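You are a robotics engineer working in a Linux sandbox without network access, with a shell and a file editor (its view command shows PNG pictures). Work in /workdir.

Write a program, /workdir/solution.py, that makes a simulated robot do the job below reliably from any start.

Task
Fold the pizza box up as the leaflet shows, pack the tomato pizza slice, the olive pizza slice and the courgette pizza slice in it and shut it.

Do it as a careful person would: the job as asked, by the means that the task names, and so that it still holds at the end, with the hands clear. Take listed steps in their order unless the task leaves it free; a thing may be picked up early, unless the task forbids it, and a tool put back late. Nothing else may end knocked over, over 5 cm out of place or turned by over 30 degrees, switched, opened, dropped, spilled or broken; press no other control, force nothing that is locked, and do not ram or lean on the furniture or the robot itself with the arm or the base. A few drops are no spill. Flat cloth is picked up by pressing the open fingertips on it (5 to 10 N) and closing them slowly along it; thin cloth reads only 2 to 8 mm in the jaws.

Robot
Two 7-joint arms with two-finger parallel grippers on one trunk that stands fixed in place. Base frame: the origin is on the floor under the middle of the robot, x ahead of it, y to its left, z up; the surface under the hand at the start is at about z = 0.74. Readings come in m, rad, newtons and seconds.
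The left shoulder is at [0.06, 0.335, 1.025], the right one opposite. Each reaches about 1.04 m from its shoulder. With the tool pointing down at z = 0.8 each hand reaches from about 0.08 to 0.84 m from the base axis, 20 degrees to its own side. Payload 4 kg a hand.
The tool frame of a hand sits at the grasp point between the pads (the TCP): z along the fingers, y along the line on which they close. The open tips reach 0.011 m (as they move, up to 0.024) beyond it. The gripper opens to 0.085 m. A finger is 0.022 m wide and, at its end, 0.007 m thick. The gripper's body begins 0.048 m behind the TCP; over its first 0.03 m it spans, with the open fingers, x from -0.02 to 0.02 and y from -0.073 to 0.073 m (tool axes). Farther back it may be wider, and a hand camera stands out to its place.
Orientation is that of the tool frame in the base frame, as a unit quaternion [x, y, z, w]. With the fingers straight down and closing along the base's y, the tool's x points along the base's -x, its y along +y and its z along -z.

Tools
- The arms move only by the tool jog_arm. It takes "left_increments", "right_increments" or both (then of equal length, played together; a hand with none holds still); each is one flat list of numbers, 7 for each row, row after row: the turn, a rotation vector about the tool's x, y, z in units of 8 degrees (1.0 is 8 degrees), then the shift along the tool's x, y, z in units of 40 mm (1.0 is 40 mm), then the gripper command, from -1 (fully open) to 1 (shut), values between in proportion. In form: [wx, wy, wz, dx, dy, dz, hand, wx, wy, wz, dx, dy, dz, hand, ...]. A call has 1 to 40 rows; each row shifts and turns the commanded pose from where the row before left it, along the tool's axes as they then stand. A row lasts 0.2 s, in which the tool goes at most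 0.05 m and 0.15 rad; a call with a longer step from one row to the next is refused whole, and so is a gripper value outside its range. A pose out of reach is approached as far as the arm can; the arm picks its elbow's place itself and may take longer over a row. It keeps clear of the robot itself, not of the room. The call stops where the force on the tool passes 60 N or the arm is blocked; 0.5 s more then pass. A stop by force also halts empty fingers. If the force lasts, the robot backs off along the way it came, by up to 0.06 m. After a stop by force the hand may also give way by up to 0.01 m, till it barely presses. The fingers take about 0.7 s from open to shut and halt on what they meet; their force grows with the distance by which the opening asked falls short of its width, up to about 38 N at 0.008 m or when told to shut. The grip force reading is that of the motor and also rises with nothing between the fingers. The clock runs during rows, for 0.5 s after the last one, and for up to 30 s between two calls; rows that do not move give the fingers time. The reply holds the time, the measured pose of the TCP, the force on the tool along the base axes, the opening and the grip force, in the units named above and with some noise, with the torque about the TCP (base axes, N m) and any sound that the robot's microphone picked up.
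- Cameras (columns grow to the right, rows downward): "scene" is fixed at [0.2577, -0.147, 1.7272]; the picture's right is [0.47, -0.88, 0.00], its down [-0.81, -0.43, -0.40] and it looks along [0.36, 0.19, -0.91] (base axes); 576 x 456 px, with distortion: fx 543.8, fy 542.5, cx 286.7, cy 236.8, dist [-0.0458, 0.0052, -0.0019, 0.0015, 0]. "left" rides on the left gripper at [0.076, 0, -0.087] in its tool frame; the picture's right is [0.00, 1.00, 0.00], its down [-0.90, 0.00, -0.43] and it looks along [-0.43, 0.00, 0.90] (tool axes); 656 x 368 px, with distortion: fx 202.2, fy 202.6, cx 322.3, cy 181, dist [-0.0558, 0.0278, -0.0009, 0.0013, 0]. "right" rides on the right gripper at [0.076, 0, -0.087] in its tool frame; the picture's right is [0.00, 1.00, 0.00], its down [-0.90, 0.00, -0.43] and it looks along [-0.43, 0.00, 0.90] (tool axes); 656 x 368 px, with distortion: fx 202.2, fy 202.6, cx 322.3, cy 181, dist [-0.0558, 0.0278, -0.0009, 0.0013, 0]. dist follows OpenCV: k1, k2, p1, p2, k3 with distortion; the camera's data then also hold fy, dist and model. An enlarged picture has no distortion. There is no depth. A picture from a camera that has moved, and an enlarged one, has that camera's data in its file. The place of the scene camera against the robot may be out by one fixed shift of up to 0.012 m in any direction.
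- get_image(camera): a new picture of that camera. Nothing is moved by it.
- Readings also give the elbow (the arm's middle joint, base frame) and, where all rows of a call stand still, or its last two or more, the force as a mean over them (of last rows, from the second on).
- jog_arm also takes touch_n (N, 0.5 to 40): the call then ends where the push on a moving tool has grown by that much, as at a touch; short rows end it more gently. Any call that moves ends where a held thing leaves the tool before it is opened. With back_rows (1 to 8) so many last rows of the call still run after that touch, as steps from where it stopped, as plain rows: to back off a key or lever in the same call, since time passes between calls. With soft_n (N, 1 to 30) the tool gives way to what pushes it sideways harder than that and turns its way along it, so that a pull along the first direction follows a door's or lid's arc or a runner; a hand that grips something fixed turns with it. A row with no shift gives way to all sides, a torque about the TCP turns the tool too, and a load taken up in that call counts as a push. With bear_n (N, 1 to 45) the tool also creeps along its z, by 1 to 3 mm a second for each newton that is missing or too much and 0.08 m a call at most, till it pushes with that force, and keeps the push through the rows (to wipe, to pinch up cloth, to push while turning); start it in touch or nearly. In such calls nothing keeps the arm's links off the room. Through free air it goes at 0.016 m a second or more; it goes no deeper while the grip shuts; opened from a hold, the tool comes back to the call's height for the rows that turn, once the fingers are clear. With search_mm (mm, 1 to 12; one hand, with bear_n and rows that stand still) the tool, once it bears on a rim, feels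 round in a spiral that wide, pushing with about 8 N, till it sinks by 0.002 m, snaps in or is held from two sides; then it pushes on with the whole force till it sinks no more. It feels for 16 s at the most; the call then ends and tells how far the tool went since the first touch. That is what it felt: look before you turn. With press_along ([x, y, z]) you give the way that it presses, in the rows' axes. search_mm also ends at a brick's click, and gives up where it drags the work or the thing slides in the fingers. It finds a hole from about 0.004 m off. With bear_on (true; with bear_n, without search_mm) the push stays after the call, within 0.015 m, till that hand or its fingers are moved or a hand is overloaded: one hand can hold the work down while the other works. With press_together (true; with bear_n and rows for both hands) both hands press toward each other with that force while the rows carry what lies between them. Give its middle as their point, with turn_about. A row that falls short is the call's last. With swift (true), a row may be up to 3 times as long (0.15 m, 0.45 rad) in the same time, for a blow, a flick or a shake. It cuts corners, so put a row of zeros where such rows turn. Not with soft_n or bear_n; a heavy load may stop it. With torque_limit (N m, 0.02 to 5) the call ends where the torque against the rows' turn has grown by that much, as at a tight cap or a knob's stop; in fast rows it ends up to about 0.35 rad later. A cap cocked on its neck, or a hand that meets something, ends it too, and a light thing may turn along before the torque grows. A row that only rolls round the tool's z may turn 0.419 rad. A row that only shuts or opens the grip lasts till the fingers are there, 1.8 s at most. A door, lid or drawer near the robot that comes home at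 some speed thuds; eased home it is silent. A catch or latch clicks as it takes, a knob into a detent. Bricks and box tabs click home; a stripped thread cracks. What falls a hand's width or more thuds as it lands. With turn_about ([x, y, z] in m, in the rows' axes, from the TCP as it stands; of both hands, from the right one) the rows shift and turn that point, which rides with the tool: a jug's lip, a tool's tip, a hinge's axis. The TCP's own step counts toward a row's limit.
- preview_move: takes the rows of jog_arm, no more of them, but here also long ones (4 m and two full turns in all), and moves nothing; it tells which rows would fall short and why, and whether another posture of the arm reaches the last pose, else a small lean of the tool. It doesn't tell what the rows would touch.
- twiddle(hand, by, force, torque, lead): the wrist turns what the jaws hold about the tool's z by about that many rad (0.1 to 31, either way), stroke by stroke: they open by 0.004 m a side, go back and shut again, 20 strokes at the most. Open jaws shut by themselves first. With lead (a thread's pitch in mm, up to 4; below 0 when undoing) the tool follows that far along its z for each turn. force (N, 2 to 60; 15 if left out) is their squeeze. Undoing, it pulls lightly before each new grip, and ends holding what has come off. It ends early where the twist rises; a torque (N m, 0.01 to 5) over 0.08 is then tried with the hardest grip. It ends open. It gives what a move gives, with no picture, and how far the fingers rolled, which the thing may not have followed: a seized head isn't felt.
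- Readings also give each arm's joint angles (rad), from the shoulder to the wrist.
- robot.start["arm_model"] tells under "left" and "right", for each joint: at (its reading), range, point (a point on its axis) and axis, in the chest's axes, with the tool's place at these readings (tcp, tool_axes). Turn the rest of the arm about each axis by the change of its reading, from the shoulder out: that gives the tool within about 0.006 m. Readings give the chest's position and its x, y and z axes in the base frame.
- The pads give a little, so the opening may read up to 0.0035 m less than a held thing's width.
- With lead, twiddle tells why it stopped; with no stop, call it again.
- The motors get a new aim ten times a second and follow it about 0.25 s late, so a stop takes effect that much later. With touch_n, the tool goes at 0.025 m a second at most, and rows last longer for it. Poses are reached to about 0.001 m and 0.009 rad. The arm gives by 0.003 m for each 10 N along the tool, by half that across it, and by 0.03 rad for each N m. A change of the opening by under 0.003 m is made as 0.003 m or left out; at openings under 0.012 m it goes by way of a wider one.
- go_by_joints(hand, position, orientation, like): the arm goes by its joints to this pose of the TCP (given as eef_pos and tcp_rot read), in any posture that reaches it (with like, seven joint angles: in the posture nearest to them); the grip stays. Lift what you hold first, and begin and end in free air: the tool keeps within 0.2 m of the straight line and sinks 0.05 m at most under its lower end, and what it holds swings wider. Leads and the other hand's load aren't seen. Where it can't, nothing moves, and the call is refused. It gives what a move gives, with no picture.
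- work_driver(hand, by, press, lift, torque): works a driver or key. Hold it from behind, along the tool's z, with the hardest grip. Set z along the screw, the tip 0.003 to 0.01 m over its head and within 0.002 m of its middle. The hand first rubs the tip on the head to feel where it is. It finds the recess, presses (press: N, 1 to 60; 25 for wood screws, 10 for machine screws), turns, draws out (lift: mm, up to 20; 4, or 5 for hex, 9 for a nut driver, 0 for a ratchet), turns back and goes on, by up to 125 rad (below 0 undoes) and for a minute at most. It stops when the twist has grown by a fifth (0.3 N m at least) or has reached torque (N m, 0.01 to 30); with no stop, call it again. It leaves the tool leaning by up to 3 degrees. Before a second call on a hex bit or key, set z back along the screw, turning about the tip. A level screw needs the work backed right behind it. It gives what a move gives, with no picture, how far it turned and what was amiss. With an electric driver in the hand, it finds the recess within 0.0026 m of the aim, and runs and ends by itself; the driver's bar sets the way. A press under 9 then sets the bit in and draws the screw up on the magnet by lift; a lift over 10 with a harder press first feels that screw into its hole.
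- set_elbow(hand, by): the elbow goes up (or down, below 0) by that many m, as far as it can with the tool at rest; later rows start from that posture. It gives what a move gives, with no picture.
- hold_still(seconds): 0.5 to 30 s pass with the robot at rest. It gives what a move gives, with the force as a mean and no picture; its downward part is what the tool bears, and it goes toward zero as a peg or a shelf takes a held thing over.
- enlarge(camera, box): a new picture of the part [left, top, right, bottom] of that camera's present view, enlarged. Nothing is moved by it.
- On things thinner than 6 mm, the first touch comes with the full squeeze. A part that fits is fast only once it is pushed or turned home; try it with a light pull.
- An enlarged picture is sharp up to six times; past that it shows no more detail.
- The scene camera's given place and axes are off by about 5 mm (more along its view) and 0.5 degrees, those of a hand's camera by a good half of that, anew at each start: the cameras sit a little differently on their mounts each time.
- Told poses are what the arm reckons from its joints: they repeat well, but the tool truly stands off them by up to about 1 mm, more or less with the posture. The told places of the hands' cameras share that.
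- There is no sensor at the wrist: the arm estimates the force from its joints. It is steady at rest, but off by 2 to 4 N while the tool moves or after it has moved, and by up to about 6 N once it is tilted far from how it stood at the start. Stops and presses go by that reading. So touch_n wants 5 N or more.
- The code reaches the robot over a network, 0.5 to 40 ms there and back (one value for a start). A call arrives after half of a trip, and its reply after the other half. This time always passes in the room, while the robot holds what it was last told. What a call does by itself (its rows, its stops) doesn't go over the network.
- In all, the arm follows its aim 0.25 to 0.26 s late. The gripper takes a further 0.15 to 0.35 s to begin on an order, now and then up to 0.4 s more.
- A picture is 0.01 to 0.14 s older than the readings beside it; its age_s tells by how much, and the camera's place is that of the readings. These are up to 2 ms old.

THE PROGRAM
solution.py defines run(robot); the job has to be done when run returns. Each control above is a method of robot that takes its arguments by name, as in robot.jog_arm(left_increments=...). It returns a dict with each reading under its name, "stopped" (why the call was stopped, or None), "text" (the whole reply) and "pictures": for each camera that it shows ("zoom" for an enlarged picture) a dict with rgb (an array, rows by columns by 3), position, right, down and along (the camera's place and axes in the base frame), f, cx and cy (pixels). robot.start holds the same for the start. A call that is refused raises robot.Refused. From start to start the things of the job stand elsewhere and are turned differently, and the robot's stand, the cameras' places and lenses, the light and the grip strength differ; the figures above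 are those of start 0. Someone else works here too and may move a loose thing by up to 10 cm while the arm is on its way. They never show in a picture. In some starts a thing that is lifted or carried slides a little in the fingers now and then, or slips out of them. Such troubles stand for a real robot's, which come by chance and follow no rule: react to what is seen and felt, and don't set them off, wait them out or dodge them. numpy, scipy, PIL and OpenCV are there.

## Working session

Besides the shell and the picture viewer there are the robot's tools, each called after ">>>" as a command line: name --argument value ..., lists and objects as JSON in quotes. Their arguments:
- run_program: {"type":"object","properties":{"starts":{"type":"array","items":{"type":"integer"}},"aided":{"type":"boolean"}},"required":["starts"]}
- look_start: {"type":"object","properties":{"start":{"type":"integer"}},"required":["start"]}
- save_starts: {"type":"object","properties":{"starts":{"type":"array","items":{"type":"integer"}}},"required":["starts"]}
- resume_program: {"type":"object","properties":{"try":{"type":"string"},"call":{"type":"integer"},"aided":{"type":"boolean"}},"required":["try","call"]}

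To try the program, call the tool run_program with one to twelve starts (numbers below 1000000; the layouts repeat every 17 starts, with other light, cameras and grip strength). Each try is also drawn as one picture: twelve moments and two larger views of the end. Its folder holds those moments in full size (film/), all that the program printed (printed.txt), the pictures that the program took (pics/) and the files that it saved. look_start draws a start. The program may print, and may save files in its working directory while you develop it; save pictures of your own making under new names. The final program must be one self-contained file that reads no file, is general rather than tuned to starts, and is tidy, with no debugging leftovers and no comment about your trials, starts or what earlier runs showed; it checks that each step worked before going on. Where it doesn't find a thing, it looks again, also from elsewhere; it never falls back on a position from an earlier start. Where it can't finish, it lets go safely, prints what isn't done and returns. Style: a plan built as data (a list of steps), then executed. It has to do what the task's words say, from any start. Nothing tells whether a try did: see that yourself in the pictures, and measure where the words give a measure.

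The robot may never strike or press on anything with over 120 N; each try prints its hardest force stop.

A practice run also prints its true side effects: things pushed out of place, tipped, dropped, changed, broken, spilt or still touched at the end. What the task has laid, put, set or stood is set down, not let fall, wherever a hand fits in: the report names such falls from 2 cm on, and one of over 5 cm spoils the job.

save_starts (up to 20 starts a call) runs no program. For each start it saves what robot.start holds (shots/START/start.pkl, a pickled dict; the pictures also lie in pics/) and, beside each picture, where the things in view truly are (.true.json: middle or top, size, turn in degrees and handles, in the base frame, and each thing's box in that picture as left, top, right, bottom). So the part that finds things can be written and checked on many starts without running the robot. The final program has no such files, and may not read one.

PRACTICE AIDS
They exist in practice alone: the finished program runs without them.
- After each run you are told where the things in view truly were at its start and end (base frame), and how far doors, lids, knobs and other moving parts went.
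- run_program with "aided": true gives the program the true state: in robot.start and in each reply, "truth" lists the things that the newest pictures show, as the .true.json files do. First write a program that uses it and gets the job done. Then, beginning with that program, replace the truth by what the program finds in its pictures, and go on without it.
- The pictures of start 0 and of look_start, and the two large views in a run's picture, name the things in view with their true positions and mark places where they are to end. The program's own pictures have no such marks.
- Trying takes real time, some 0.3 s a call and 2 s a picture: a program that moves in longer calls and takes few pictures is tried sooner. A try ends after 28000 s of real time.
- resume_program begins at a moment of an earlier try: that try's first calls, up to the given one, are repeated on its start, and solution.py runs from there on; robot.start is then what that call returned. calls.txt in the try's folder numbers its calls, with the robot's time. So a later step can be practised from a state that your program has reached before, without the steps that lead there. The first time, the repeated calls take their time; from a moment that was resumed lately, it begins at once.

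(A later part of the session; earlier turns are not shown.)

```bash
cd /workdir; ls; wc -l src/*.py
```

```text
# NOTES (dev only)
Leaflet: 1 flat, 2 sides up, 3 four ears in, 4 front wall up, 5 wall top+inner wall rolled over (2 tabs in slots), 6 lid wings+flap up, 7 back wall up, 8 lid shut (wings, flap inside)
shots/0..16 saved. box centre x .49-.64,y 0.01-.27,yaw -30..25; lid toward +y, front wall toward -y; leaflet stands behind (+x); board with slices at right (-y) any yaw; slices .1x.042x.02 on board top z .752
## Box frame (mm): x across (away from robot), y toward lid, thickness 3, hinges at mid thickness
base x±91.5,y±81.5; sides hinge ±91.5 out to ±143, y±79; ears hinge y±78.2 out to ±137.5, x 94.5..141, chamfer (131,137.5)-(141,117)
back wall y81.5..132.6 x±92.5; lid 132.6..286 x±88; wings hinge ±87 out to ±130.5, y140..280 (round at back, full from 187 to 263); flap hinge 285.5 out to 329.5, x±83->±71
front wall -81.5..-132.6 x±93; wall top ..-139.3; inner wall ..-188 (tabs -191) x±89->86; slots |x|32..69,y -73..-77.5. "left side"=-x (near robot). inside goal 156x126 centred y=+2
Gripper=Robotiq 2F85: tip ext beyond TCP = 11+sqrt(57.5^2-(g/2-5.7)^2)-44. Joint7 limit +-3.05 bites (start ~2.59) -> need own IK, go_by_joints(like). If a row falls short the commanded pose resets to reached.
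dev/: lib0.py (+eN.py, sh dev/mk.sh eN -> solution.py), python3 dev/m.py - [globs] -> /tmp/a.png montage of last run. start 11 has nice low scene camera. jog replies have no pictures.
dev/kin.py FK accurate to 0.5mm. Reach pointing down ~730mm from shoulder (60,+-335). Measured TCP includes deflection (contact = pose error; ~2.5N/mm along tool, 1.5 across). closed tip touches table at TCP z=764.0
sh dev/lg.sh prints log.txt of last run (print is redirected). Lifting a flat panel by friction on its edge with 3N fails (only 1.5deg).
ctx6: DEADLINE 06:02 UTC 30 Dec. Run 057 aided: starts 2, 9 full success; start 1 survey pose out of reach
ctx7: real vision wired in (watch mode); dev/mock.py N... = kinematic dry run
Run 058 (start1 watch): folding on real vision OK. Run 059 (22,20,29; 23 min for all three): 22, 20 OK; 29 olive broken: gripper sometimes (~1 in 6) kicks into 20N mode when closing 47->35 on a slice. sh dev/sum.sh RUN = summary
dev
pics
runs
shots
solution.py
src
start0
  198 src/a_geom.py
  261 src/b_rig.py
  164 src/c1_map.py
  166 src/c2_fit.py
   97 src/c3_slices.py
   99 src/c4_eyes.py
  716 src/d_steps.py
  176 src/z_dev.py
 1877 total
```

```bash
cd /workdir; cat src/a_geom.py src/b_rig.py
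```

```text
"""Folds a pizza box from its flat blank, packs three pizza slices in it and shuts it.

Lengths are in mm and angles in degrees, except joint angles. The box frame has its origin on the
table under the middle of the box's base, with y toward the lid, x across the box (from its near
side to its far side, as the robot sees it) and z up.
"""
from contextlib import suppress
from typing import Callable, NamedTuple

import cv2
import numpy as np
from scipy.spatial.transform import Rotation

X, Y, Z = np.eye(3)
TABLE = 740.0
MIDDLE = (550.0, 100.0)  # of the part of the table that both hands reach
HANDS = ('left', 'right')


class Halt(Exception):
    """The present step cannot go on as planned."""


# ---------------------------------------------------------------- geometry

def turn(axis, angle):
    return cv2.Rodrigues(np.radians(angle) * np.asarray(axis, float))[0]


def sincos(angle):
    return np.sin(np.radians(angle)), np.cos(np.radians(angle))


def wrapped(angle, period=360):
    return (angle + period / 2) % period - period / 2


def arc(first, last, step):
    """Evenly spaced values from first to last, at most a step apart."""
    return np.linspace(first, last, int(np.ceil(abs(last - first) / step)) + 1)


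# ---------------------------------------------------------------- the box

CARD = 3.0
SLICE_WIDTH = 42
SIDES = {'near': -1, 'far': 1}
ENDS = {'front': -1, 'back': 1}
LOCKED = {'front wall': 89.5, 'wall top': 93.5, 'inner wall': 86}  # the angles with the tabs in their slots


class Panel(NamedTuple):
    """A piece of the flat blank. It folds about a crease through `hinge`, square to `out`."""
    parent: str
    hinge: tuple
    out: tuple
    outline: list


def mirrored(half):
    return half + [(-x, y) for x, y in reversed(half)]


def cut_blank():
    panels = {
        'base': Panel('', (0, 0), (0, 1), mirrored([(91.5, -81.5), (91.5, 81.5)])),
        'front wall': Panel('base', (0, -81.5), (0, -1), mirrored([(93, -132.6), (93, -81.5)])),
        'wall top': Panel('front wall', (0, -132.6), (0, -1), mirrored([(89, -139.3), (89, -132.6)])),
        'inner wall': Panel('wall top', (0, -139.3), (0, -1), mirrored([(86, -188), (89, -139.3)])),
        'back wall': Panel('base', (0, 81.5), (0, 1), mirrored([(92.5, 81.5), (92.5, 132.6)])),
        'lid': Panel('back wall', (0, 132.6), (0, 1), mirrored([(88, 132.6), (88, 285.5)])),
        'flap': Panel('lid', (0, 285.5), (0, 1), mirrored([(83, 285.5), (71, 329.5)])),
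    }
    wall = [(91.5, -79), (143, -79), (143, 79), (91.5, 79)]
    ear = [(94.5, 78.2), (141, 78.2), (141, 117), (131, 137.5), (94.5, 137.5)]
    wing = [(87, 139.5), (96.5, 142.6), (105.2, 147.8), (117, 162), (130.2, 186), (130.2, 263.3), (87, 280)]
    for side, sx in SIDES.items():
        panels[f'{side} side'] = Panel('base', (sx * 91.5, 0), (sx, 0), [(sx * x, y) for x, y in wall])
        panels[f'{side} wing'] = Panel('lid', (sx * 87, 0), (sx, 0), [(sx * x, y) for x, y in wing])
        for end, sy in ENDS.items():
            panels[f'{side} {end} ear'] = Panel(f'{side} side', (0, sy * 78.2), (0, sy),
                                                [(sx * x, sy * y) for x, y in ear])
    return panels


PANELS = cut_blank()


class Box:
    """What is known of the box: where it lies and how far each panel is folded."""

    def __init__(self):
        self.origin = np.array([*MIDDLE, TABLE])
        self.yaw = 0.0
        self.angle = dict.fromkeys(PANELS, 0.0)

    @property
    def axes(self):
        return turn(Z, self.yaw)

    @property
    def locked(self):
        return self.angle['front wall'] >= 82 and self.angle['wall top'] >= 75

    def to_world(self, points):
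        return np.asarray(points, float) @ self.axes.T + self.origin

    def from_world(self, points):
        return (np.asarray(points, float) - self.origin) @ self.axes

    def varied(self, shift=(0, 0), yaw=0.0, angles=None):
        other = Box()
        other.origin, other.yaw = self.origin + np.r_[shift, 0], self.yaw + yaw
        other.angle = {**self.angle, **(angles or {})}
        return other

    def frames(self):
        """The turns and the shifts that take each panel's points in the flat blank to the base frame."""
        frames = {'': (self.axes, self.origin)}
        for name, panel in PANELS.items():
            rot, shift = frames[panel.parent]
            hinge = np.array([*panel.hinge, CARD / 2])
            folded = rot @ turn((panel.out[1], -panel.out[0], 0), self.angle[name])
            frames[name] = (folded, rot @ hinge + shift - folded @ hinge)
        return tuple(map(np.array, zip(*map(frames.get, PANELS))))

    def outlines(self):
        return [np.array([(x, y, CARD / 2) for x, y in panel.outline]) @ rot.T + shift
                for panel, rot, shift in zip(PANELS.values(), *self.frames())]


# ---------------------------------------------------------------- the hands

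FULL_GAP = 85.0
PAD_HALF_WIDTH = 11.0
TIP_THICKNESS = 7.0
SHUT_FINGERS = np.array([(sx * PAD_HALF_WIDTH, sy * np.interp(up, [0, 10, 30, 50], [7, 13, 14, 30]), -up)
                         for up in range(0, 51, 2) for sx in (1, -1) for sy in (1, -1)])


class Pose(NamedTuple):
    """A place of the TCP, the tool's axes and the gripper's opening."""
    tcp: np.ndarray
    rot: np.ndarray
    gap: float = 0.0

    def moved(self, shift):
        return self._replace(tcp=self.tcp + shift)

    def raised(self, height):
        return self.moved(Z * height)

    def backed(self, distance):
        return self.moved(-self.rot[:, 2] * distance)

    def opened(self, gap):
        return self._replace(gap=gap)

    @property
    def tip(self):
        return self.tcp + self.rot[:, 2] * finger_length(self.gap)


def tool(spin, lean_x=0, lean_y=0):
    """Fingers down, spun about z and then leaned. At spin 0 the camera is on the -x side."""
    return turn(X, lean_x) @ turn(Y, lean_y) @ turn(Z, spin) @ np.diag([-1.0, 1.0, -1.0])


def finger_length(gap):
    """How far the fingertips stand out beyond the TCP; the fingers swing on a linkage."""
    return np.sqrt(57.5 ** 2 - (gap / 2 - 5.7) ** 2) - 33


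def tip_at(point, rot, gap=0.0):
    """The pose with the middle of the fingertips at a point."""
    return Pose(np.asarray(point, float) - rot[:, 2] * finger_length(gap), rot, gap)


def to_edge(rot, way):
    """From the middle of the fingertips to the one of their two narrow edges that faces a way."""
    return rot[:, 0] * PAD_HALF_WIDTH * np.sign(rot[:, 0] @ way)


def edge_at(point, rot, way, gap=0.0):
    """The pose with the fingertips' narrow edge that faces a way at a point."""
    return tip_at(np.asarray(point, float) - to_edge(rot, way), rot, gap)


def pad_at(point, rot, way, gap):
    """The pose with the pad's tip of the finger that lies toward a way at a point."""
    return tip_at(np.asarray(point, float) - rot[:, 1] * gap / 2 * np.sign(rot[:, 1] @ way), rot, gap)


def resting_on(point, rot):
    """The pose in which the shut fingertips just touch a level surface, centred over a point of it."""
    return tip_at(np.asarray(point, float) - Z * (SHUT_FINGERS @ rot[2]).min(), rot)


# ---------------------------------------------------------------- moving the arms

class Arm:
    """Kinematics and stiffness of one arm, in the base frame."""

    JOINT_GIVE = np.diag([1.12, 1.1, 0.88, 1.07, 4.1, 3.1, 3.1])  # mrad for each N m
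    WRIST_GIVE = 0.29  # mm for each N along the tool
    SWIVELS = (-1.3, -1.0, -0.75, -0.5, -0.25, 0.0)
    FREE_JOINTS = [0, 1, 3, 4, 5, 6]

    def __init__(self, start, hand):
        model = start['arm_model'][hand]
        chest, place = np.array(start['chest axes']).T, np.array(start['chest position'])
        self.home = np.array(model['at'])
        self.low, self.high = np.array(model['range']).T
        self.points = (np.array(model['point']) @ chest.T + place) * 1000
        self.axes = np.array(model['axis']) @ chest.T
        self.axes /= np.linalg.norm(self.axes, axis=1, keepdims=True)
        self.tcp = (chest @ model['tcp'] + place) * 1000
        self.rot = chest @ np.array(model['tool_axes']).T
        self.shoulder = self.points[1]

    def forward(self, joints):
        """The TCP, the tool's axes, and a point and the direction of each joint's axis."""
        rot, shift, points, axes = np.eye(3), np.zeros(3), [], []
        for point, axis, change in zip(self.points, self.axes, np.degrees(joints - self.home)):
            points.append(rot @ point + shift)
            axes.append(rot @ axis)
            rot = rot @ turn(axis, change)
            shift = points[-1] - rot @ point
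        return rot @ self.tcp + shift, rot @ self.rot, np.array(points), np.array(axes)

    def inverse(self, joints, pose):
        """Joint angles for a pose, found from the given ones with the elbow's swivel kept; or None."""
        joints = joints.copy()
        for _ in range(25):
            tcp, rot, points, axes = self.forward(joints)
            error = np.r_[pose.tcp - tcp, 300 * cv2.Rodrigues(pose.rot @ rot.T)[0].ravel()]
            if np.linalg.norm(error) < 0.5:
                return joints
            jac = np.vstack([np.cross(axes, tcp - points).T, 300 * axes.T])[:, self.FREE_JOINTS]
            change = np.linalg.solve(jac.T @ jac + 60 * np.eye(6), jac.T @ error)
            joints[self.FREE_JOINTS] += change * min(1, 0.4 / np.abs(change).max())
        return None

    def follow(self, swivel, poses):
        """The joint angles at a run of poses, with the elbow up and the wrist not flipped; or None."""
        joints = self.home.copy()
        joints[2] = swivel
        _, rot, _, axes = self.forward(joints)
        spin = rot.T @ poses[0].rot
        joints[6] += np.arctan2(spin[1, 0] - spin[0, 1], spin[0, 0] + spin[1, 1]) * (axes[6] @ rot[:, 2])
        path = []
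        for pose in poses:
            joints = self.inverse(joints, pose)
            if joints is None:
                return None
            if not path:
                joints[6] = wrapped(joints[6], 2 * np.pi)
            path.append(joints)

    def posture(self, poses):
        """How much joint travel the best posture leaves at all the poses, and that posture at the first."""
        best = (-np.inf, None)
        for swivel in self.SWIVELS:
            path = self.follow(swivel, poses)
            if path is not None:
                room = min((path - self.low).min(), (self.high - path).min(), path[:, 5].min(), 0.5)
                score = room - 0.1 * abs(swivel + 0.6)
                if score > best[0]:
                    best = (score, path[0])
        return best

    def give(self, joints):
        """The matrix that turns a force on the fingertips (N) into the shift of the TCP."""
        tcp, rot, points, axes = self.forward(joints)
        at_tcp = np.cross(axes, tcp - points).T / 1000
        at_tip = np.cross(axes, tcp + rot[:, 2] * finger_length(0) - points).T / 1000
        return at_tcp @ self.JOINT_GIVE @ at_tip.T + self.WRIST_GIVE * np.outer(rot[:, 2], rot[:, 2])


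class Hold(NamedTuple):
    """A hand that pins the box down: the spot (box frame), and its aim and give (base frame)."""
    hand: str
    spot: tuple
    aim: Pose
    give: np.ndarray


class Rig:
    """Moves the hands through poses that are given in the box frame."""

    MOST_GIVE = 28.0  # a hand that lags its aim by much more counts as blocked

    def __init__(self, robot, box):
        self.robot, self.box, self.reading = robot, box, robot.start
        self.arms = {hand: Arm(robot.start, hand) for hand in HANDS}
        self.aim = {hand: self.sensed(hand) for hand in HANDS}
        self.hold = None
        self.clicks = 0

    def to_world(self, pose):
        return Pose(self.box.to_world(pose.tcp), self.box.axes @ pose.rot, pose.gap)

    def from_world(self, pose):
        return Pose(self.box.from_world(pose.tcp), self.box.axes.T @ pose.rot, pose.gap)

    def sensed(self, hand):
        """The measured pose in the base frame."""
        return Pose(np.array(self.reading[f'{hand}_eef_pos']) * 1000,
                    Rotation.from_quat(self.reading[f'{hand}_tcp_rot']).as_matrix(),
                    float(np.clip(self.reading[f'{hand}_opening'] * 1000, 0, FULL_GAP)))

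    def pose(self, hand):
        return self.from_world(self.sensed(hand))

    def aimed(self, hand):
        return self.from_world(self.aim[hand])

    def lag(self, hand):
        """How far the hand is pushed off its aim."""
        return self.pose(hand).tcp - self.aimed(hand).tcp

    def squeeze(self, hand):
        return self.reading[f'{hand}_finger_force']

    def give(self, hand):
        give = self.arms[hand].give(np.array(self.reading[f'{hand}_joint angles']))
        return self.box.axes.T @ give @ self.box.axes

    def lean_for(self, hand, point):
        """The lean toward its shoulder that a hand needs to reach a point with some travel to spare."""
        distance = np.linalg.norm((self.box.to_world(point) - self.arms[hand].shoulder)[:2])
        return float(np.degrees(np.arcsin(np.clip((distance - 700) / 324, 0, 0.5))))

    def call(self, control, **arguments):
        try:
            self.reading = getattr(self.robot, control)(**arguments)
        except self.robot.Refused as refusal:
            self.resync()
            raise Halt(f'{control} was refused: {refusal}') from None
        self.clicks += str(self.reading.get('heard')).count('click')
        if self.reading['stopped']:
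            self.resync()
            raise Halt(f'the arm stopped: {self.reading["stopped"]}')

    def resync(self):
        """After a stop, the robot aims at where its hands are."""
        self.aim = {hand: self.sensed(hand).opened(self.aim[hand].gap) for hand in HANDS}
        self.hold = None

    def offset(self, hand, pose):
        """The shift (base frame) and the turn (tool frame, rad) from a hand's aim to a pose."""
        aim = self.aim[hand]
        return pose.tcp - aim.tcp, Rotation.from_matrix(aim.rot.T @ pose.rot).as_rotvec()

    def rows(self, hand, pose, count):
        shift, spin = (part / count for part in self.offset(hand, pose))
        rot, rows = self.aim[hand].rot, []
        for _ in range(count):
            rows.append([*np.degrees(spin) / 8, *rot.T @ shift / 40, 1 - 2 * pose.gap / FULL_GAP])
            rot = rot @ cv2.Rodrigues(spin)[0]
        self.aim[hand] = pose
        return rows

    def play(self, ways, step=35, swing=0.14, brace=None, **options):
        """Moves each hand through its list of poses, in step with the other.

        A row goes at most `step` and turns at most `swing` (rad). With `brace`, the holding hand
        gets ready, as the move goes on, to bear that sideways force without creeping.
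        """
        rows = {hand: [] for hand in ways}
        for index in range(max(map(len, ways.values()))):
            poses = {hand: self.to_world(way[min(index, len(way) - 1)]) for hand, way in ways.items()}
            sizes = [np.linalg.norm(self.offset(hand, pose), axis=1) / (step, swing) for hand, pose in poses.items()]
            count = max(1, int(np.ceil(np.max(sizes))))
            for hand, pose in poses.items():
                rows[hand] += self.rows(hand, pose, count)
        total = len(next(iter(rows.values())))
        if brace is not None:
            hand, _, aim, give = self.hold
            rows[hand] = self.rows(hand, aim.moved(-give @ self.box.axes @ brace), total)
        for way in rows.values():
            way.append([0] * 6 + way[-1][6:])
        for first in range(0, total + 1, 40):
            increments = {f'{hand}_increments': np.ravel(way[first:first + 40]).tolist() for hand, way in rows.items()}
            self.call('jog_arm', **increments, **options)
        for hand in ways:
            if np.linalg.norm(self.lag(hand)) > 8 and np.linalg.norm(self.reading[f'{hand}_ft_force']) < 4:
                self.aim[hand] = self.sensed(hand).opened(self.aim[hand].gap)
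                raise Halt(f'the {hand} arm fell short')

    def move(self, hand, *poses, **options):
        self.play({hand: poses}, **options)

    def grip(self, hand, gap):
        self.move(hand, self.aimed(hand).opened(gap))

    def wait(self, seconds):
        self.call('hold_still', seconds=seconds)

    def within_reach(self, hand, pose):
        """A pose from which to look, drawn in toward the shoulder if the arm would have to stretch for it."""
        out = (pose.tcp - self.box.from_world(self.arms[hand].shoulder)) * (1, 1, 0)
        return pose.moved(-out * max(0, 1 - 660 / np.linalg.norm(out)))

    def posture(self, hand, poses):
        return self.arms[hand].posture([self.to_world(pose) for pose in poses])

    def approach(self, hand, pose, *later):
        """Goes through free air to a pose, in a posture that also suits the later poses."""
        _, joints = self.posture(hand, (pose, *later))
        if joints is None:
            raise Halt(f'the work is out of the {hand} arm\'s reach')
        goal = self.to_world(pose)
        self.call('go_by_joints', hand=hand, position=list(goal.tcp / 1000),
                  orientation=list(Rotation.from_matrix(goal.rot).as_quat()), like=list(joints))
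        self.aim[hand] = goal.opened(self.aim[hand].gap)
        if abs(self.aim[hand].gap - pose.gap) > 1:
            self.grip(hand, pose.gap)

    def pressed(self, hand, pose, force):
        """The aim at which a hand that touches at a pose presses straight down with a force."""
        sink = self.give(hand)[:, 2]
        return pose.moved(-sink * min(force, self.MOST_GIVE / np.linalg.norm(sink)))

    def pin(self, hand, spot, rot, force):
        """Pins the box down at a spot, from a pose above it."""
        touch = resting_on(spot, rot)
        self.move(hand, touch.raised(12), touch.raised(1))
        self.move(hand, self.pressed(hand, touch, force), step=6)
        give = self.box.axes @ self.give(hand) @ self.box.axes.T
        self.hold = Hold(hand, spot, self.aim[hand], give)

    def lift_off(self, hand, height):
        """Eases a pressing hand's force off where it stands, then lifts it."""
        rest = self.aimed(hand)._replace(tcp=self.pose(hand).tcp)
        self.move(hand, rest.raised(4), step=8)
        self.move(hand, rest.raised(height))
        if self.hold and self.hold.hand == hand:
            self.hold = None

    def let_go(self):
        """Draws both hands back along their fingers and up, clear of everything on the table."""
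        for hand in HANDS:
            for _ in range(2):
                pose = self.pose(hand)._replace(gap=self.aim[hand].gap)
                if pose.tip[2] >= 95:
                    break
                try:
                    if self.squeeze(hand) > 1 and self.sensed(hand).gap > 3:
                        pose = pose.opened(min(self.sensed(hand).gap + 14, FULL_GAP))
                        self.move(hand, pose)
                    back = pose.backed(min((110 - pose.tip[2]) / -pose.rot[2, 2], 200))
                    self.move(hand, back, step=20)
                except Halt:
                    continue
        self.hold = None
```

```bash
cd /workdir; sed -n 1,380p src/d_steps.py
```

```text
# ---------------------------------------------------------------- ways of handling card

SLICE_LEAN = 10
OVER_BOX = tip_at((0, -60, 150), tool(270, SLICE_LEAN), 60)
OVER_LID = tip_at((-20, 280, 250), tool(180))


class Job:
    """The robot, what it knows, and how often it has tried the present step."""

    def __init__(self, robot):
        self.box = Box()
        self.rig = Rig(robot, self.box)
        self.eyes = Eyes(robot, self.rig, self.box)
        self.attempt = 0

    def look_from(self, hand, pose):
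        self.rig.approach(hand, self.rig.within_reach(hand, pose))

    def confirm_place(self):
        """Looks again on the way to the box, which someone may have moved."""
        before = self.box.origin.copy()
        if not self.eyes.look() or np.linalg.norm(self.box.origin - before) > 20:
            raise Halt('the box is not where it was')

    def recover(self, bends):
        """Lets go, and looks for the box from above and then from higher up."""
        self.rig.let_go()
        for left, right in ((OVER_LID, OVER_BOX), (OVER_LID.moved((0, -80, 80)), OVER_BOX.moved((0, -40, 90)))):
            for hand, pose in zip(HANDS, (left, right)):
                with suppress(Halt):
                    self.look_from(hand, pose)
            if self.eyes.look(bends):
                return


class Crease(NamedTuple):
    """A panel as a hand works on it: a point under its hinge, its way out, its length, the tool's axes."""
    foot: np.ndarray
    out: np.ndarray
    length: float
    rot: np.ndarray

    def beside(self, reach, height):
        """The fingers' leading edge so far out from the hinge and so high."""
        return edge_at(self.foot + self.out * reach + Z * height, self.rot, -self.out)

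    def under(self, angle):
        """The fingers' flank bears the panel's edge at an angle."""
        sin, cos = sincos(angle)
        return self.beside(self.length * cos - 2, max(3, self.length * sin - 16))

    def against(self, angle):
        """The fingers' leading edge lies on the panel's outer face at an angle."""
        sin, cos = sincos(angle)
        radius = self.length - 11
        return self.beside(radius * cos + CARD / 2 * sin, radius * sin + CARD / 2 * (1 - cos))

    def angle_at(self, pose):
        """The inverse of `against`."""
        edge = pose.tip + to_edge(pose.rot, -self.out) - self.foot
        return np.degrees(np.arctan2(edge[2] - CARD / 2, edge @ self.out) + CARD / 2 / (self.length - 11))


def stand_by(job, hand, pose, *later):
    """Takes a hand, off the box if it pins it, to where its work begins."""
    if job.rig.hold and job.rig.hold.hand == hand:
        job.rig.lift_off(hand, 100)
    job.rig.approach(hand, pose, *later)


def hold_down(job, hand, spot, rot, force):
    hold = job.rig.hold
    if hold and (hold.hand, hold.spot) == (hand, spot):
        return
    touch = resting_on(spot, rot)
    stand_by(job, hand, touch.raised(100), touch)
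    job.confirm_place()
    job.rig.pin(hand, spot, rot, force)
    job.confirm_place()


def lift_edge(rig, hand, crease, peak=50, thrust=0):
    """Raises a flat panel by friction on its edge, so far that its crease keeps it off the table.

    A fingertip cannot get below card that lies flat. So one finger of the open hand raises the edge
    a little, and the hand then rocks over to the other finger, which by now reaches lower.
    """
    out, length, gap = crease.out, crease.length, 30
    across = np.cross(Z, out)

    def stance(reach, height, yaw, roll=0.0, lean=0.0):
        rot = turn(across, -lean) @ turn(out, roll) @ turn(Z, yaw) @ crease.rot
        side = rot[:, 1] * np.sign(rot[:, 1] @ across) * (gap / 2 + TIP_THICKNESS)
        point = crease.foot + out * (reach + abs(side @ out)) + Z * (height - side[2])
        return edge_at(point, rot, -out, gap)

    def pushing(angle, force, yaw=-5.0):
        sin, cos = sincos(angle)
        airborne, force = min(angle / 3, 1), force + np.interp(angle, [10, 18], [0, max(thrust - force, 0)])
        load = force * (out * cos + Z * sin) + 3 * airborne * (out * sin - Z * cos) + 8 * (1 - airborne) * Z
        lean = np.interp(angle, [25, 55], [0, 20]) if thrust else 0
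        return stance(length * cos, length * sin, yaw, 0.7 * min(angle, 8), lean).moved(-give @ load)

    for force in (11, 14, 17):
        rig.move(hand, stance(length + 8, 70, 5), stance(length + 8, 8, 5))
        give, brace = rig.give(hand), out * (6 - force)
        rig.move(hand, stance(length + 8, -2, 5), pushing(0, force, 5), step=5, brace=brace)
        rig.move(hand, *[pushing(angle, force, 5) for angle in (0, 1, 2, 4, 6, 8)],
                 *[pushing(8, force, yaw) for yaw in (2.5, 0, -2.5, -5)],
                 *[pushing(angle, force) for angle in (10, 12, 14, 16, 18, *arc(20, peak, 3))],
                 brace=out * (6 - max(force, thrust)) * 0.8)
        lifted = np.linalg.norm(rig.lag(hand)) > 2.5
        rig.move(hand, *[stance(length * cos + 2, max(length * sin - 12, 8), -5, 5.6)
                         for sin, cos in map(sincos, arc(peak - 10, 20, 12))],
                 stance(length + 6, 12, -5), crease.beside(length + 8, 12), step=6, brace=0 * Z)
        if lifted:
            return
    raise Halt('the edge slips off the fingers')


def fold_over(job, hand, name, crease, peak, dwell):
    """Folds a panel past its place, to `peak`, and holds it there, since card springs back."""
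    rig, start = job.rig, job.box.angle[name]
    if start < 14:
        lift_edge(rig, hand, crease)
        start = 20
    else:
        rig.move(hand, crease.beside(crease.length + 6, 70))
    start = min(start, 70)
    aim = peak + 5
    rig.move(hand, crease.under(start).moved(crease.out * 10), *map(crease.under, arc(start, 80, 10)), step=8)
    rig.move(hand, *map(crease.against, arc(80, aim, 12)), step=12)
    short = peak - crease.angle_at(rig.pose(hand))
    if short > 1:
        aim += min(short * 1.2, 10)
        rig.move(hand, crease.against(aim), step=4)
    if dwell:
        rig.wait(dwell)
    rig.move(hand, *map(crease.against, arc(aim, 72, 12)), crease.beside(crease.length + 5, 24), step=12)
    rig.move(hand, crease.beside(crease.length + 5, 100))


def flank_at(point, normal, rot, low, top):
    """The shut fingers, their lowest point at height `low`, touch an upright face that ends at `top`."""
    fingers = SHUT_FINGERS @ rot.T
    height = low - fingers[:, 2].min()
    within = fingers[fingers[:, 2] + height <= top]
    return tip_at(point + Z * height - normal * (within @ normal).min(), rot)


# ---------------------------------------------------------------- the steps

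def survey(job):
    """Finds the blank and the free table round it, and learns how the hands' cameras sit."""
    far_views, views = job.eyes.find_blank(), []
    for left, right in ((tip_at((-14, 80, 200), tool(180), FULL_GAP), tip_at((0, -170, 200), tool(0), FULL_GAP)),
                        (tip_at((0, 220, 170), tool(270), FULL_GAP), tip_at((0, -60, 190), tool(270, 20), FULL_GAP))):
        job.look_from('left', left)
        job.look_from('right', right)
        views += job.eyes.views()
    job.eyes.calibrate(far_views, views)


def slide_box(job):
    """Presses a fingertip of each hand on the card and slides it to where it is best worked on."""
    rig, box = job.rig, job.box
    touch = {'left': resting_on((0, 255, CARD), tool(270, -5)),
             'right': resting_on((0, -163 if box.angle['front wall'] < 10 else 0, CARD), tool(270, 20))}
    for hand in HANDS:
        stand_by(job, hand, touch[hand].raised(110), touch[hand])
    job.confirm_place()
    origin, yaw, _ = job.eyes.table.best_place(box)
    rig.play({hand: [pose.raised(12), pose.raised(1)] for hand, pose in touch.items()})
    press = {hand: rig.pressed(hand, pose, 9) for hand, pose in touch.items()}
    rig.play({hand: [pose] for hand, pose in press.items()}, step=3)

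    def carried(pose, part):
        rot = turn(Z, wrapped(yaw - box.yaw) * part)
        return Pose(rot @ pose.tcp + box.from_world(origin) * part, rot @ pose.rot)

    parts = arc(0, 1, 1 / 14)[1:]
    rig.play({hand: [carried(pose, part) for part in parts] for hand, pose in press.items()}, step=15)
    box.origin, box.yaw = origin, yaw
    rig.play({hand: [pose.raised(8), pose.raised(130)] for hand, pose in touch.items()}, step=20)


BASE_BY_RIGHT = ('right', (0, -25, CARD), tool(270, 45), 22)
BASE_BY_LEFT = ('left', (0, 45, CARD), tool(90, -40), 32)
WALL_BY_RIGHT = ('right', (-91.5, -25, 53), tool(90, 38), 22)
OVER_BACK_WALL = tip_at((15, 130, 150), tool(0))
OVER_FRONT_WALL = tip_at((0, -170, 150), tool(0, 10))
OVER_FLAP = tip_at((10, 340, 150), tool(0))


def fold_side(job, side):
    sx = SIDES[side]
    lean = job.rig.lean_for('left', (sx * 165, 5, 0))
    crease = Crease(np.array([sx * 91.5, 5, 0]), sx * X, 51.5, tool(0, 0, -lean))
    above = crease.beside(45, 110)
    stand_by(job, 'left', OVER_BACK_WALL, crease.beside(60, 0), crease.against(150))
    hold_down(job, *BASE_BY_RIGHT)
    job.rig.move('left', above.moved(Y * 100), above)
    fold_over(job, 'left', f'{side} side', crease, 154 + 5 * job.attempt, 7)
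    job.rig.move('left', above.moved(Y * 100), OVER_BACK_WALL)


def take_stations(job, end, *later):
    """One hand pins the base and the other, which is returned with its pose, waits over one end."""
    hand, station, hold = (('left', OVER_BACK_WALL, BASE_BY_RIGHT) if end == 'back'
                           else ('right', OVER_FRONT_WALL, BASE_BY_LEFT))
    stand_by(job, hand, station, *later)
    hold_down(job, *hold)
    return hand, station


def front_corner_tool(side):
    return tool(0, 12, -22 if side == 'far' else 0)


def fold_ear(job, side, end):
    """Sweeps an ear round until it nearly lies on its side wall; it springs back to square."""
    sx, sy = SIDES[side], ENDS[end]
    rot = tool(0) if end == 'back' else front_corner_tool(side)

    def against(angle, gap=0):
        sin, cos = sincos(angle)
        along, normal = np.array([-sx * sin, sy * cos, 0]), np.array([sx * cos, sy * sin, 0])
        point = np.array([sx * 91.5, sy * 78.2, 0]) + along * np.interp(angle, [100, 150], [36, 46])
        return flank_at(point + normal * (CARD / 2 + gap), normal, rot, np.interp(angle, [100, 150], [28, 12]), 51)

    start = min(job.box.angle[f'{side} {end} ear'] - 20, 60)
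    start, peak = (-48 if start < 0 else start), 170 + 4 * job.attempt
    hand, station = take_stations(job, end, against(start, 6), against(peak))
    job.rig.move(hand, against(start, 6).raised(70), against(start, 6))
    job.rig.move(hand, *map(against, arc(start, 120, 15)), step=12)
    job.rig.move(hand, *map(against, (135, 150, 160, peak)), step=8)
    if job.attempt:
        job.rig.wait(3)
    job.rig.move(hand, *map(against, arc(160, 72, 15)), against(72, 4).raised(20), step=12)
    job.rig.move(hand, against(72, 4).raised(70), station)


def true_side(job, side):
    """Nudges a side wall upright, as its ears push it outward; friction in its crease keeps it there."""
    sx, rot = SIDES[side], front_corner_tool(side)
    facing = sx * (1 if job.box.angle[f'{side} side'] < 90 else -1)
    depth = 2.5 + 1.5 * job.attempt if facing == sx else job.attempt

    def at(clearance):
        point = np.array([sx * 91.5 + facing * (CARD / 2 + clearance), -45, 0])
        return flank_at(point, facing * X, rot, 36, 52)

    hand, station = take_stations(job, 'front', at(15), at(0))
    job.rig.move(hand, at(15).raised(60), at(15))
    job.rig.move(hand, at(-depth), step=5)
    job.rig.move(hand, at(12), at(12).raised(20), step=10)
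    job.rig.move(hand, at(12).raised(60), station)


def crease_inner_wall(job):
    """Breaks in the inner wall's crease, so that it and not its close neighbour gives when the wall is rolled."""
    inner = Crease(np.array([0, -139.3, 0]), -Y, 48.7, tool(270))
    station = inner.beside(70, 130)
    stand_by(job, 'right', station, inner.beside(58, 0), inner.beside(20, 40)._replace(rot=tool(270, -20)))
    hold_down(job, *BASE_BY_LEFT)
    lift_edge(job.rig, 'right', inner, 62, 19)
    job.rig.move('right', inner.beside(70, 50), station)


def lock_front(job):
    """Rolls the inner wall over the ears, and presses its tabs into their slots."""
    rig = job.rig

    def rolling(y, z, lean):
        return edge_at((-30, y, z + 1.8), tool(270, lean, -15), -Y)

    def roll(*path, **options):
        rig.move('right', *[rolling(*point) for point in path], swing=0.05, **options)

    ridge = resting_on((62, -77, 55), tool(180, 0, 4))
    pinch = tip_at((-30, -78.2, 14), tool(0, 0, -15), 0)
    stand_by(job, 'right', rolling(-215, 110, 20), rolling(-48, 71, 20), rolling(-80, 0, -2), pinch)
    hold_down(job, *BASE_BY_LEFT)
    roll((-220, 40, 20), (-215, 6, 20), step=20)
    roll((-182, 6, 20), *[(-102 - 70 * sincos(angle)[1], 70 * sincos(angle)[0] - 7, 20) for angle in arc(18, 108, 15)],
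         step=6)
    roll((-65, 62, 20), (-52, 61, 20), (-50, 52, 20), (-52, 40, 20), (-57, 32, 20), step=4)
    roll((-63, 26, 10), (-69, 22, 0), (-73, 20, 0), (-79, 16, -2), step=4, brace=-7 * Y)
    roll((-80, 0, -2), (-80, -11, -2), step=4)

    stand_by(job, 'left', ridge.moved((0, 80, 70)), ridge)
    rig.move('left', ridge.raised(35), ridge.raised(10))
    rig.move('left', rig.pressed('left', ridge, 32), step=3)
    roll((-72, 5, 0), (-50, 25, 0), step=6)
    rig.move('right', rolling(-50, 25, 0).backed(70), pinch.opened(40).backed(80))
    rig.move('right', pinch.opened(40), step=15)
    clicks = rig.clicks
    for _ in range(3):
        rig.grip('right', 0)
        rig.move('left', rig.pressed('left', ridge, 12), step=4)
        rig.play({'left': [rig.pressed('left', ridge.raised(-1), 40)], 'right': [pinch]}, step=4)
        rig.move('right', rig.pressed('right', pinch.raised(-8), 35), step=3)
        rig.move('right', rig.pose('right').opened(0), step=6)
        rig.move('right', rig.pose('right').opened(40))
        rig.move('right', pinch.opened(40))
        if rig.clicks >= clicks + 2:
            break
    rig.move('right', pinch.opened(40).backed(90), OVER_FRONT_WALL)
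    rig.lift_off('left', 70)
    rig.move('left', tip_at((0, 100, 160), tool(180)))


def hold_lid(job, side):
    x, heading, lean = (35, -25, 48) if side == 'near' else (-10, -35, 45)
    hold_down(job, 'right', (x, 215, CARD), turn(Z, heading) @ tool(270, lean), 24)


def fold_wing(job, side):
    sx = SIDES[side]
    spin = 0 if side == 'near' else 180
    lean = job.rig.lean_for('left', (sx * 150, 222, 0))
    crease = Crease(np.array([sx * 87, 222, 0]), sx * X, 43.4, tool(spin, 0, -lean))
    above, station = crease.beside(40, 110), tip_at(OVER_FLAP.tip, tool(spin))
    stand_by(job, 'left', station, crease.beside(52, 0), crease.against(150))
    hold_lid(job, side)
    job.rig.move('left', above.moved(Y * 100), above)
    fold_over(job, 'left', f'{side} wing', crease, 157 + 5 * job.attempt, 7)
    job.rig.move('left', above.moved(Y * 100), station)


def fold_flap(job):
    """Folds the flap just past square. Left springy, it grips the front wall and keeps the lid shut."""
    crease = Crease(np.array([-10, 285.5, 0]), Y, 44, tool(270))
    stand_by(job, 'left', crease.beside(50, 130), crease.beside(52, 0), crease.against(110))
    hold_lid(job, 'far')
    fold_over(job, 'left', 'flap', crease, 106 + 10 * job.attempt, 0)
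    job.rig.move('left', crease.beside(50, 150))


def behind_lid(x, y, z, lean):
    return edge_at((x, y, z), tool(270, -lean), -Y)


def on_lid(x, wall, lid, radius):
    """The left fingers touch the lid's outer face, at given angles of the back wall and the lid."""
    sin_wall, cos_wall = sincos(wall)
    sin, cos = sincos(wall + lid)
    return behind_lid(x, 81.5 + 51.1 * cos_wall + radius * cos + CARD / 2 * sin,
                      CARD / 2 + 51.1 * sin_wall + radius * sin - CARD / 2 * cos, np.clip(120 - wall - lid, 15, 55))


BEHIND_LID = behind_lid(-55, 370, 130, 25)


def lift_lid(job):
    """Hooks the lid up by its slanting flap, so that the fingers can get under it."""
    sin, cos = sincos(job.box.angle['flap'])
    reach = 152.9 + (17.5 * cos + CARD / 2) / sin

    def hooked(angle):
        sin, cos = sincos(angle)
        return behind_lid(-55, 132.6 + reach * cos - 19 * sin, CARD / 2 + reach * sin + 19 * cos,
                          np.interp(angle, [0, 10], [42, 55]))

    peak = 55 + 6 * job.attempt
    stand_by(job, 'left', BEHIND_LID, hooked(0), hooked(peak))
    hold_down(job, *WALL_BY_RIGHT)
    job.rig.move('left', behind_lid(-55, 350, 45, 42), behind_lid(-55, 340, 18, 42), hooked(0).moved((0, 4, -2)),
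                 *map(hooked, (2, 4, 6, 8, *arc(10, peak, 5))), step=15)
    job.rig.move('left', *map(hooked, arc(peak, 25, 10)), behind_lid(-55, 335, 80, 55), step=15)
    job.rig.move('left', BEHIND_LID, OVER_LID)


def raise_back(job):
    """Pushes the lid close to its hinge, so that the back wall folds up against its ears."""
    rig = job.rig
    stand_by(job, 'left', BEHIND_LID, behind_lid(-55, 270, 24, 48), on_lid(-55, 0, 55, 48), on_lid(-55, 90, 32, 48))
    hold_down(job, *WALL_BY_RIGHT)
    rig.move('left', behind_lid(-55, 340, 60, 45), behind_lid(-55, 325, 24, 48))
```

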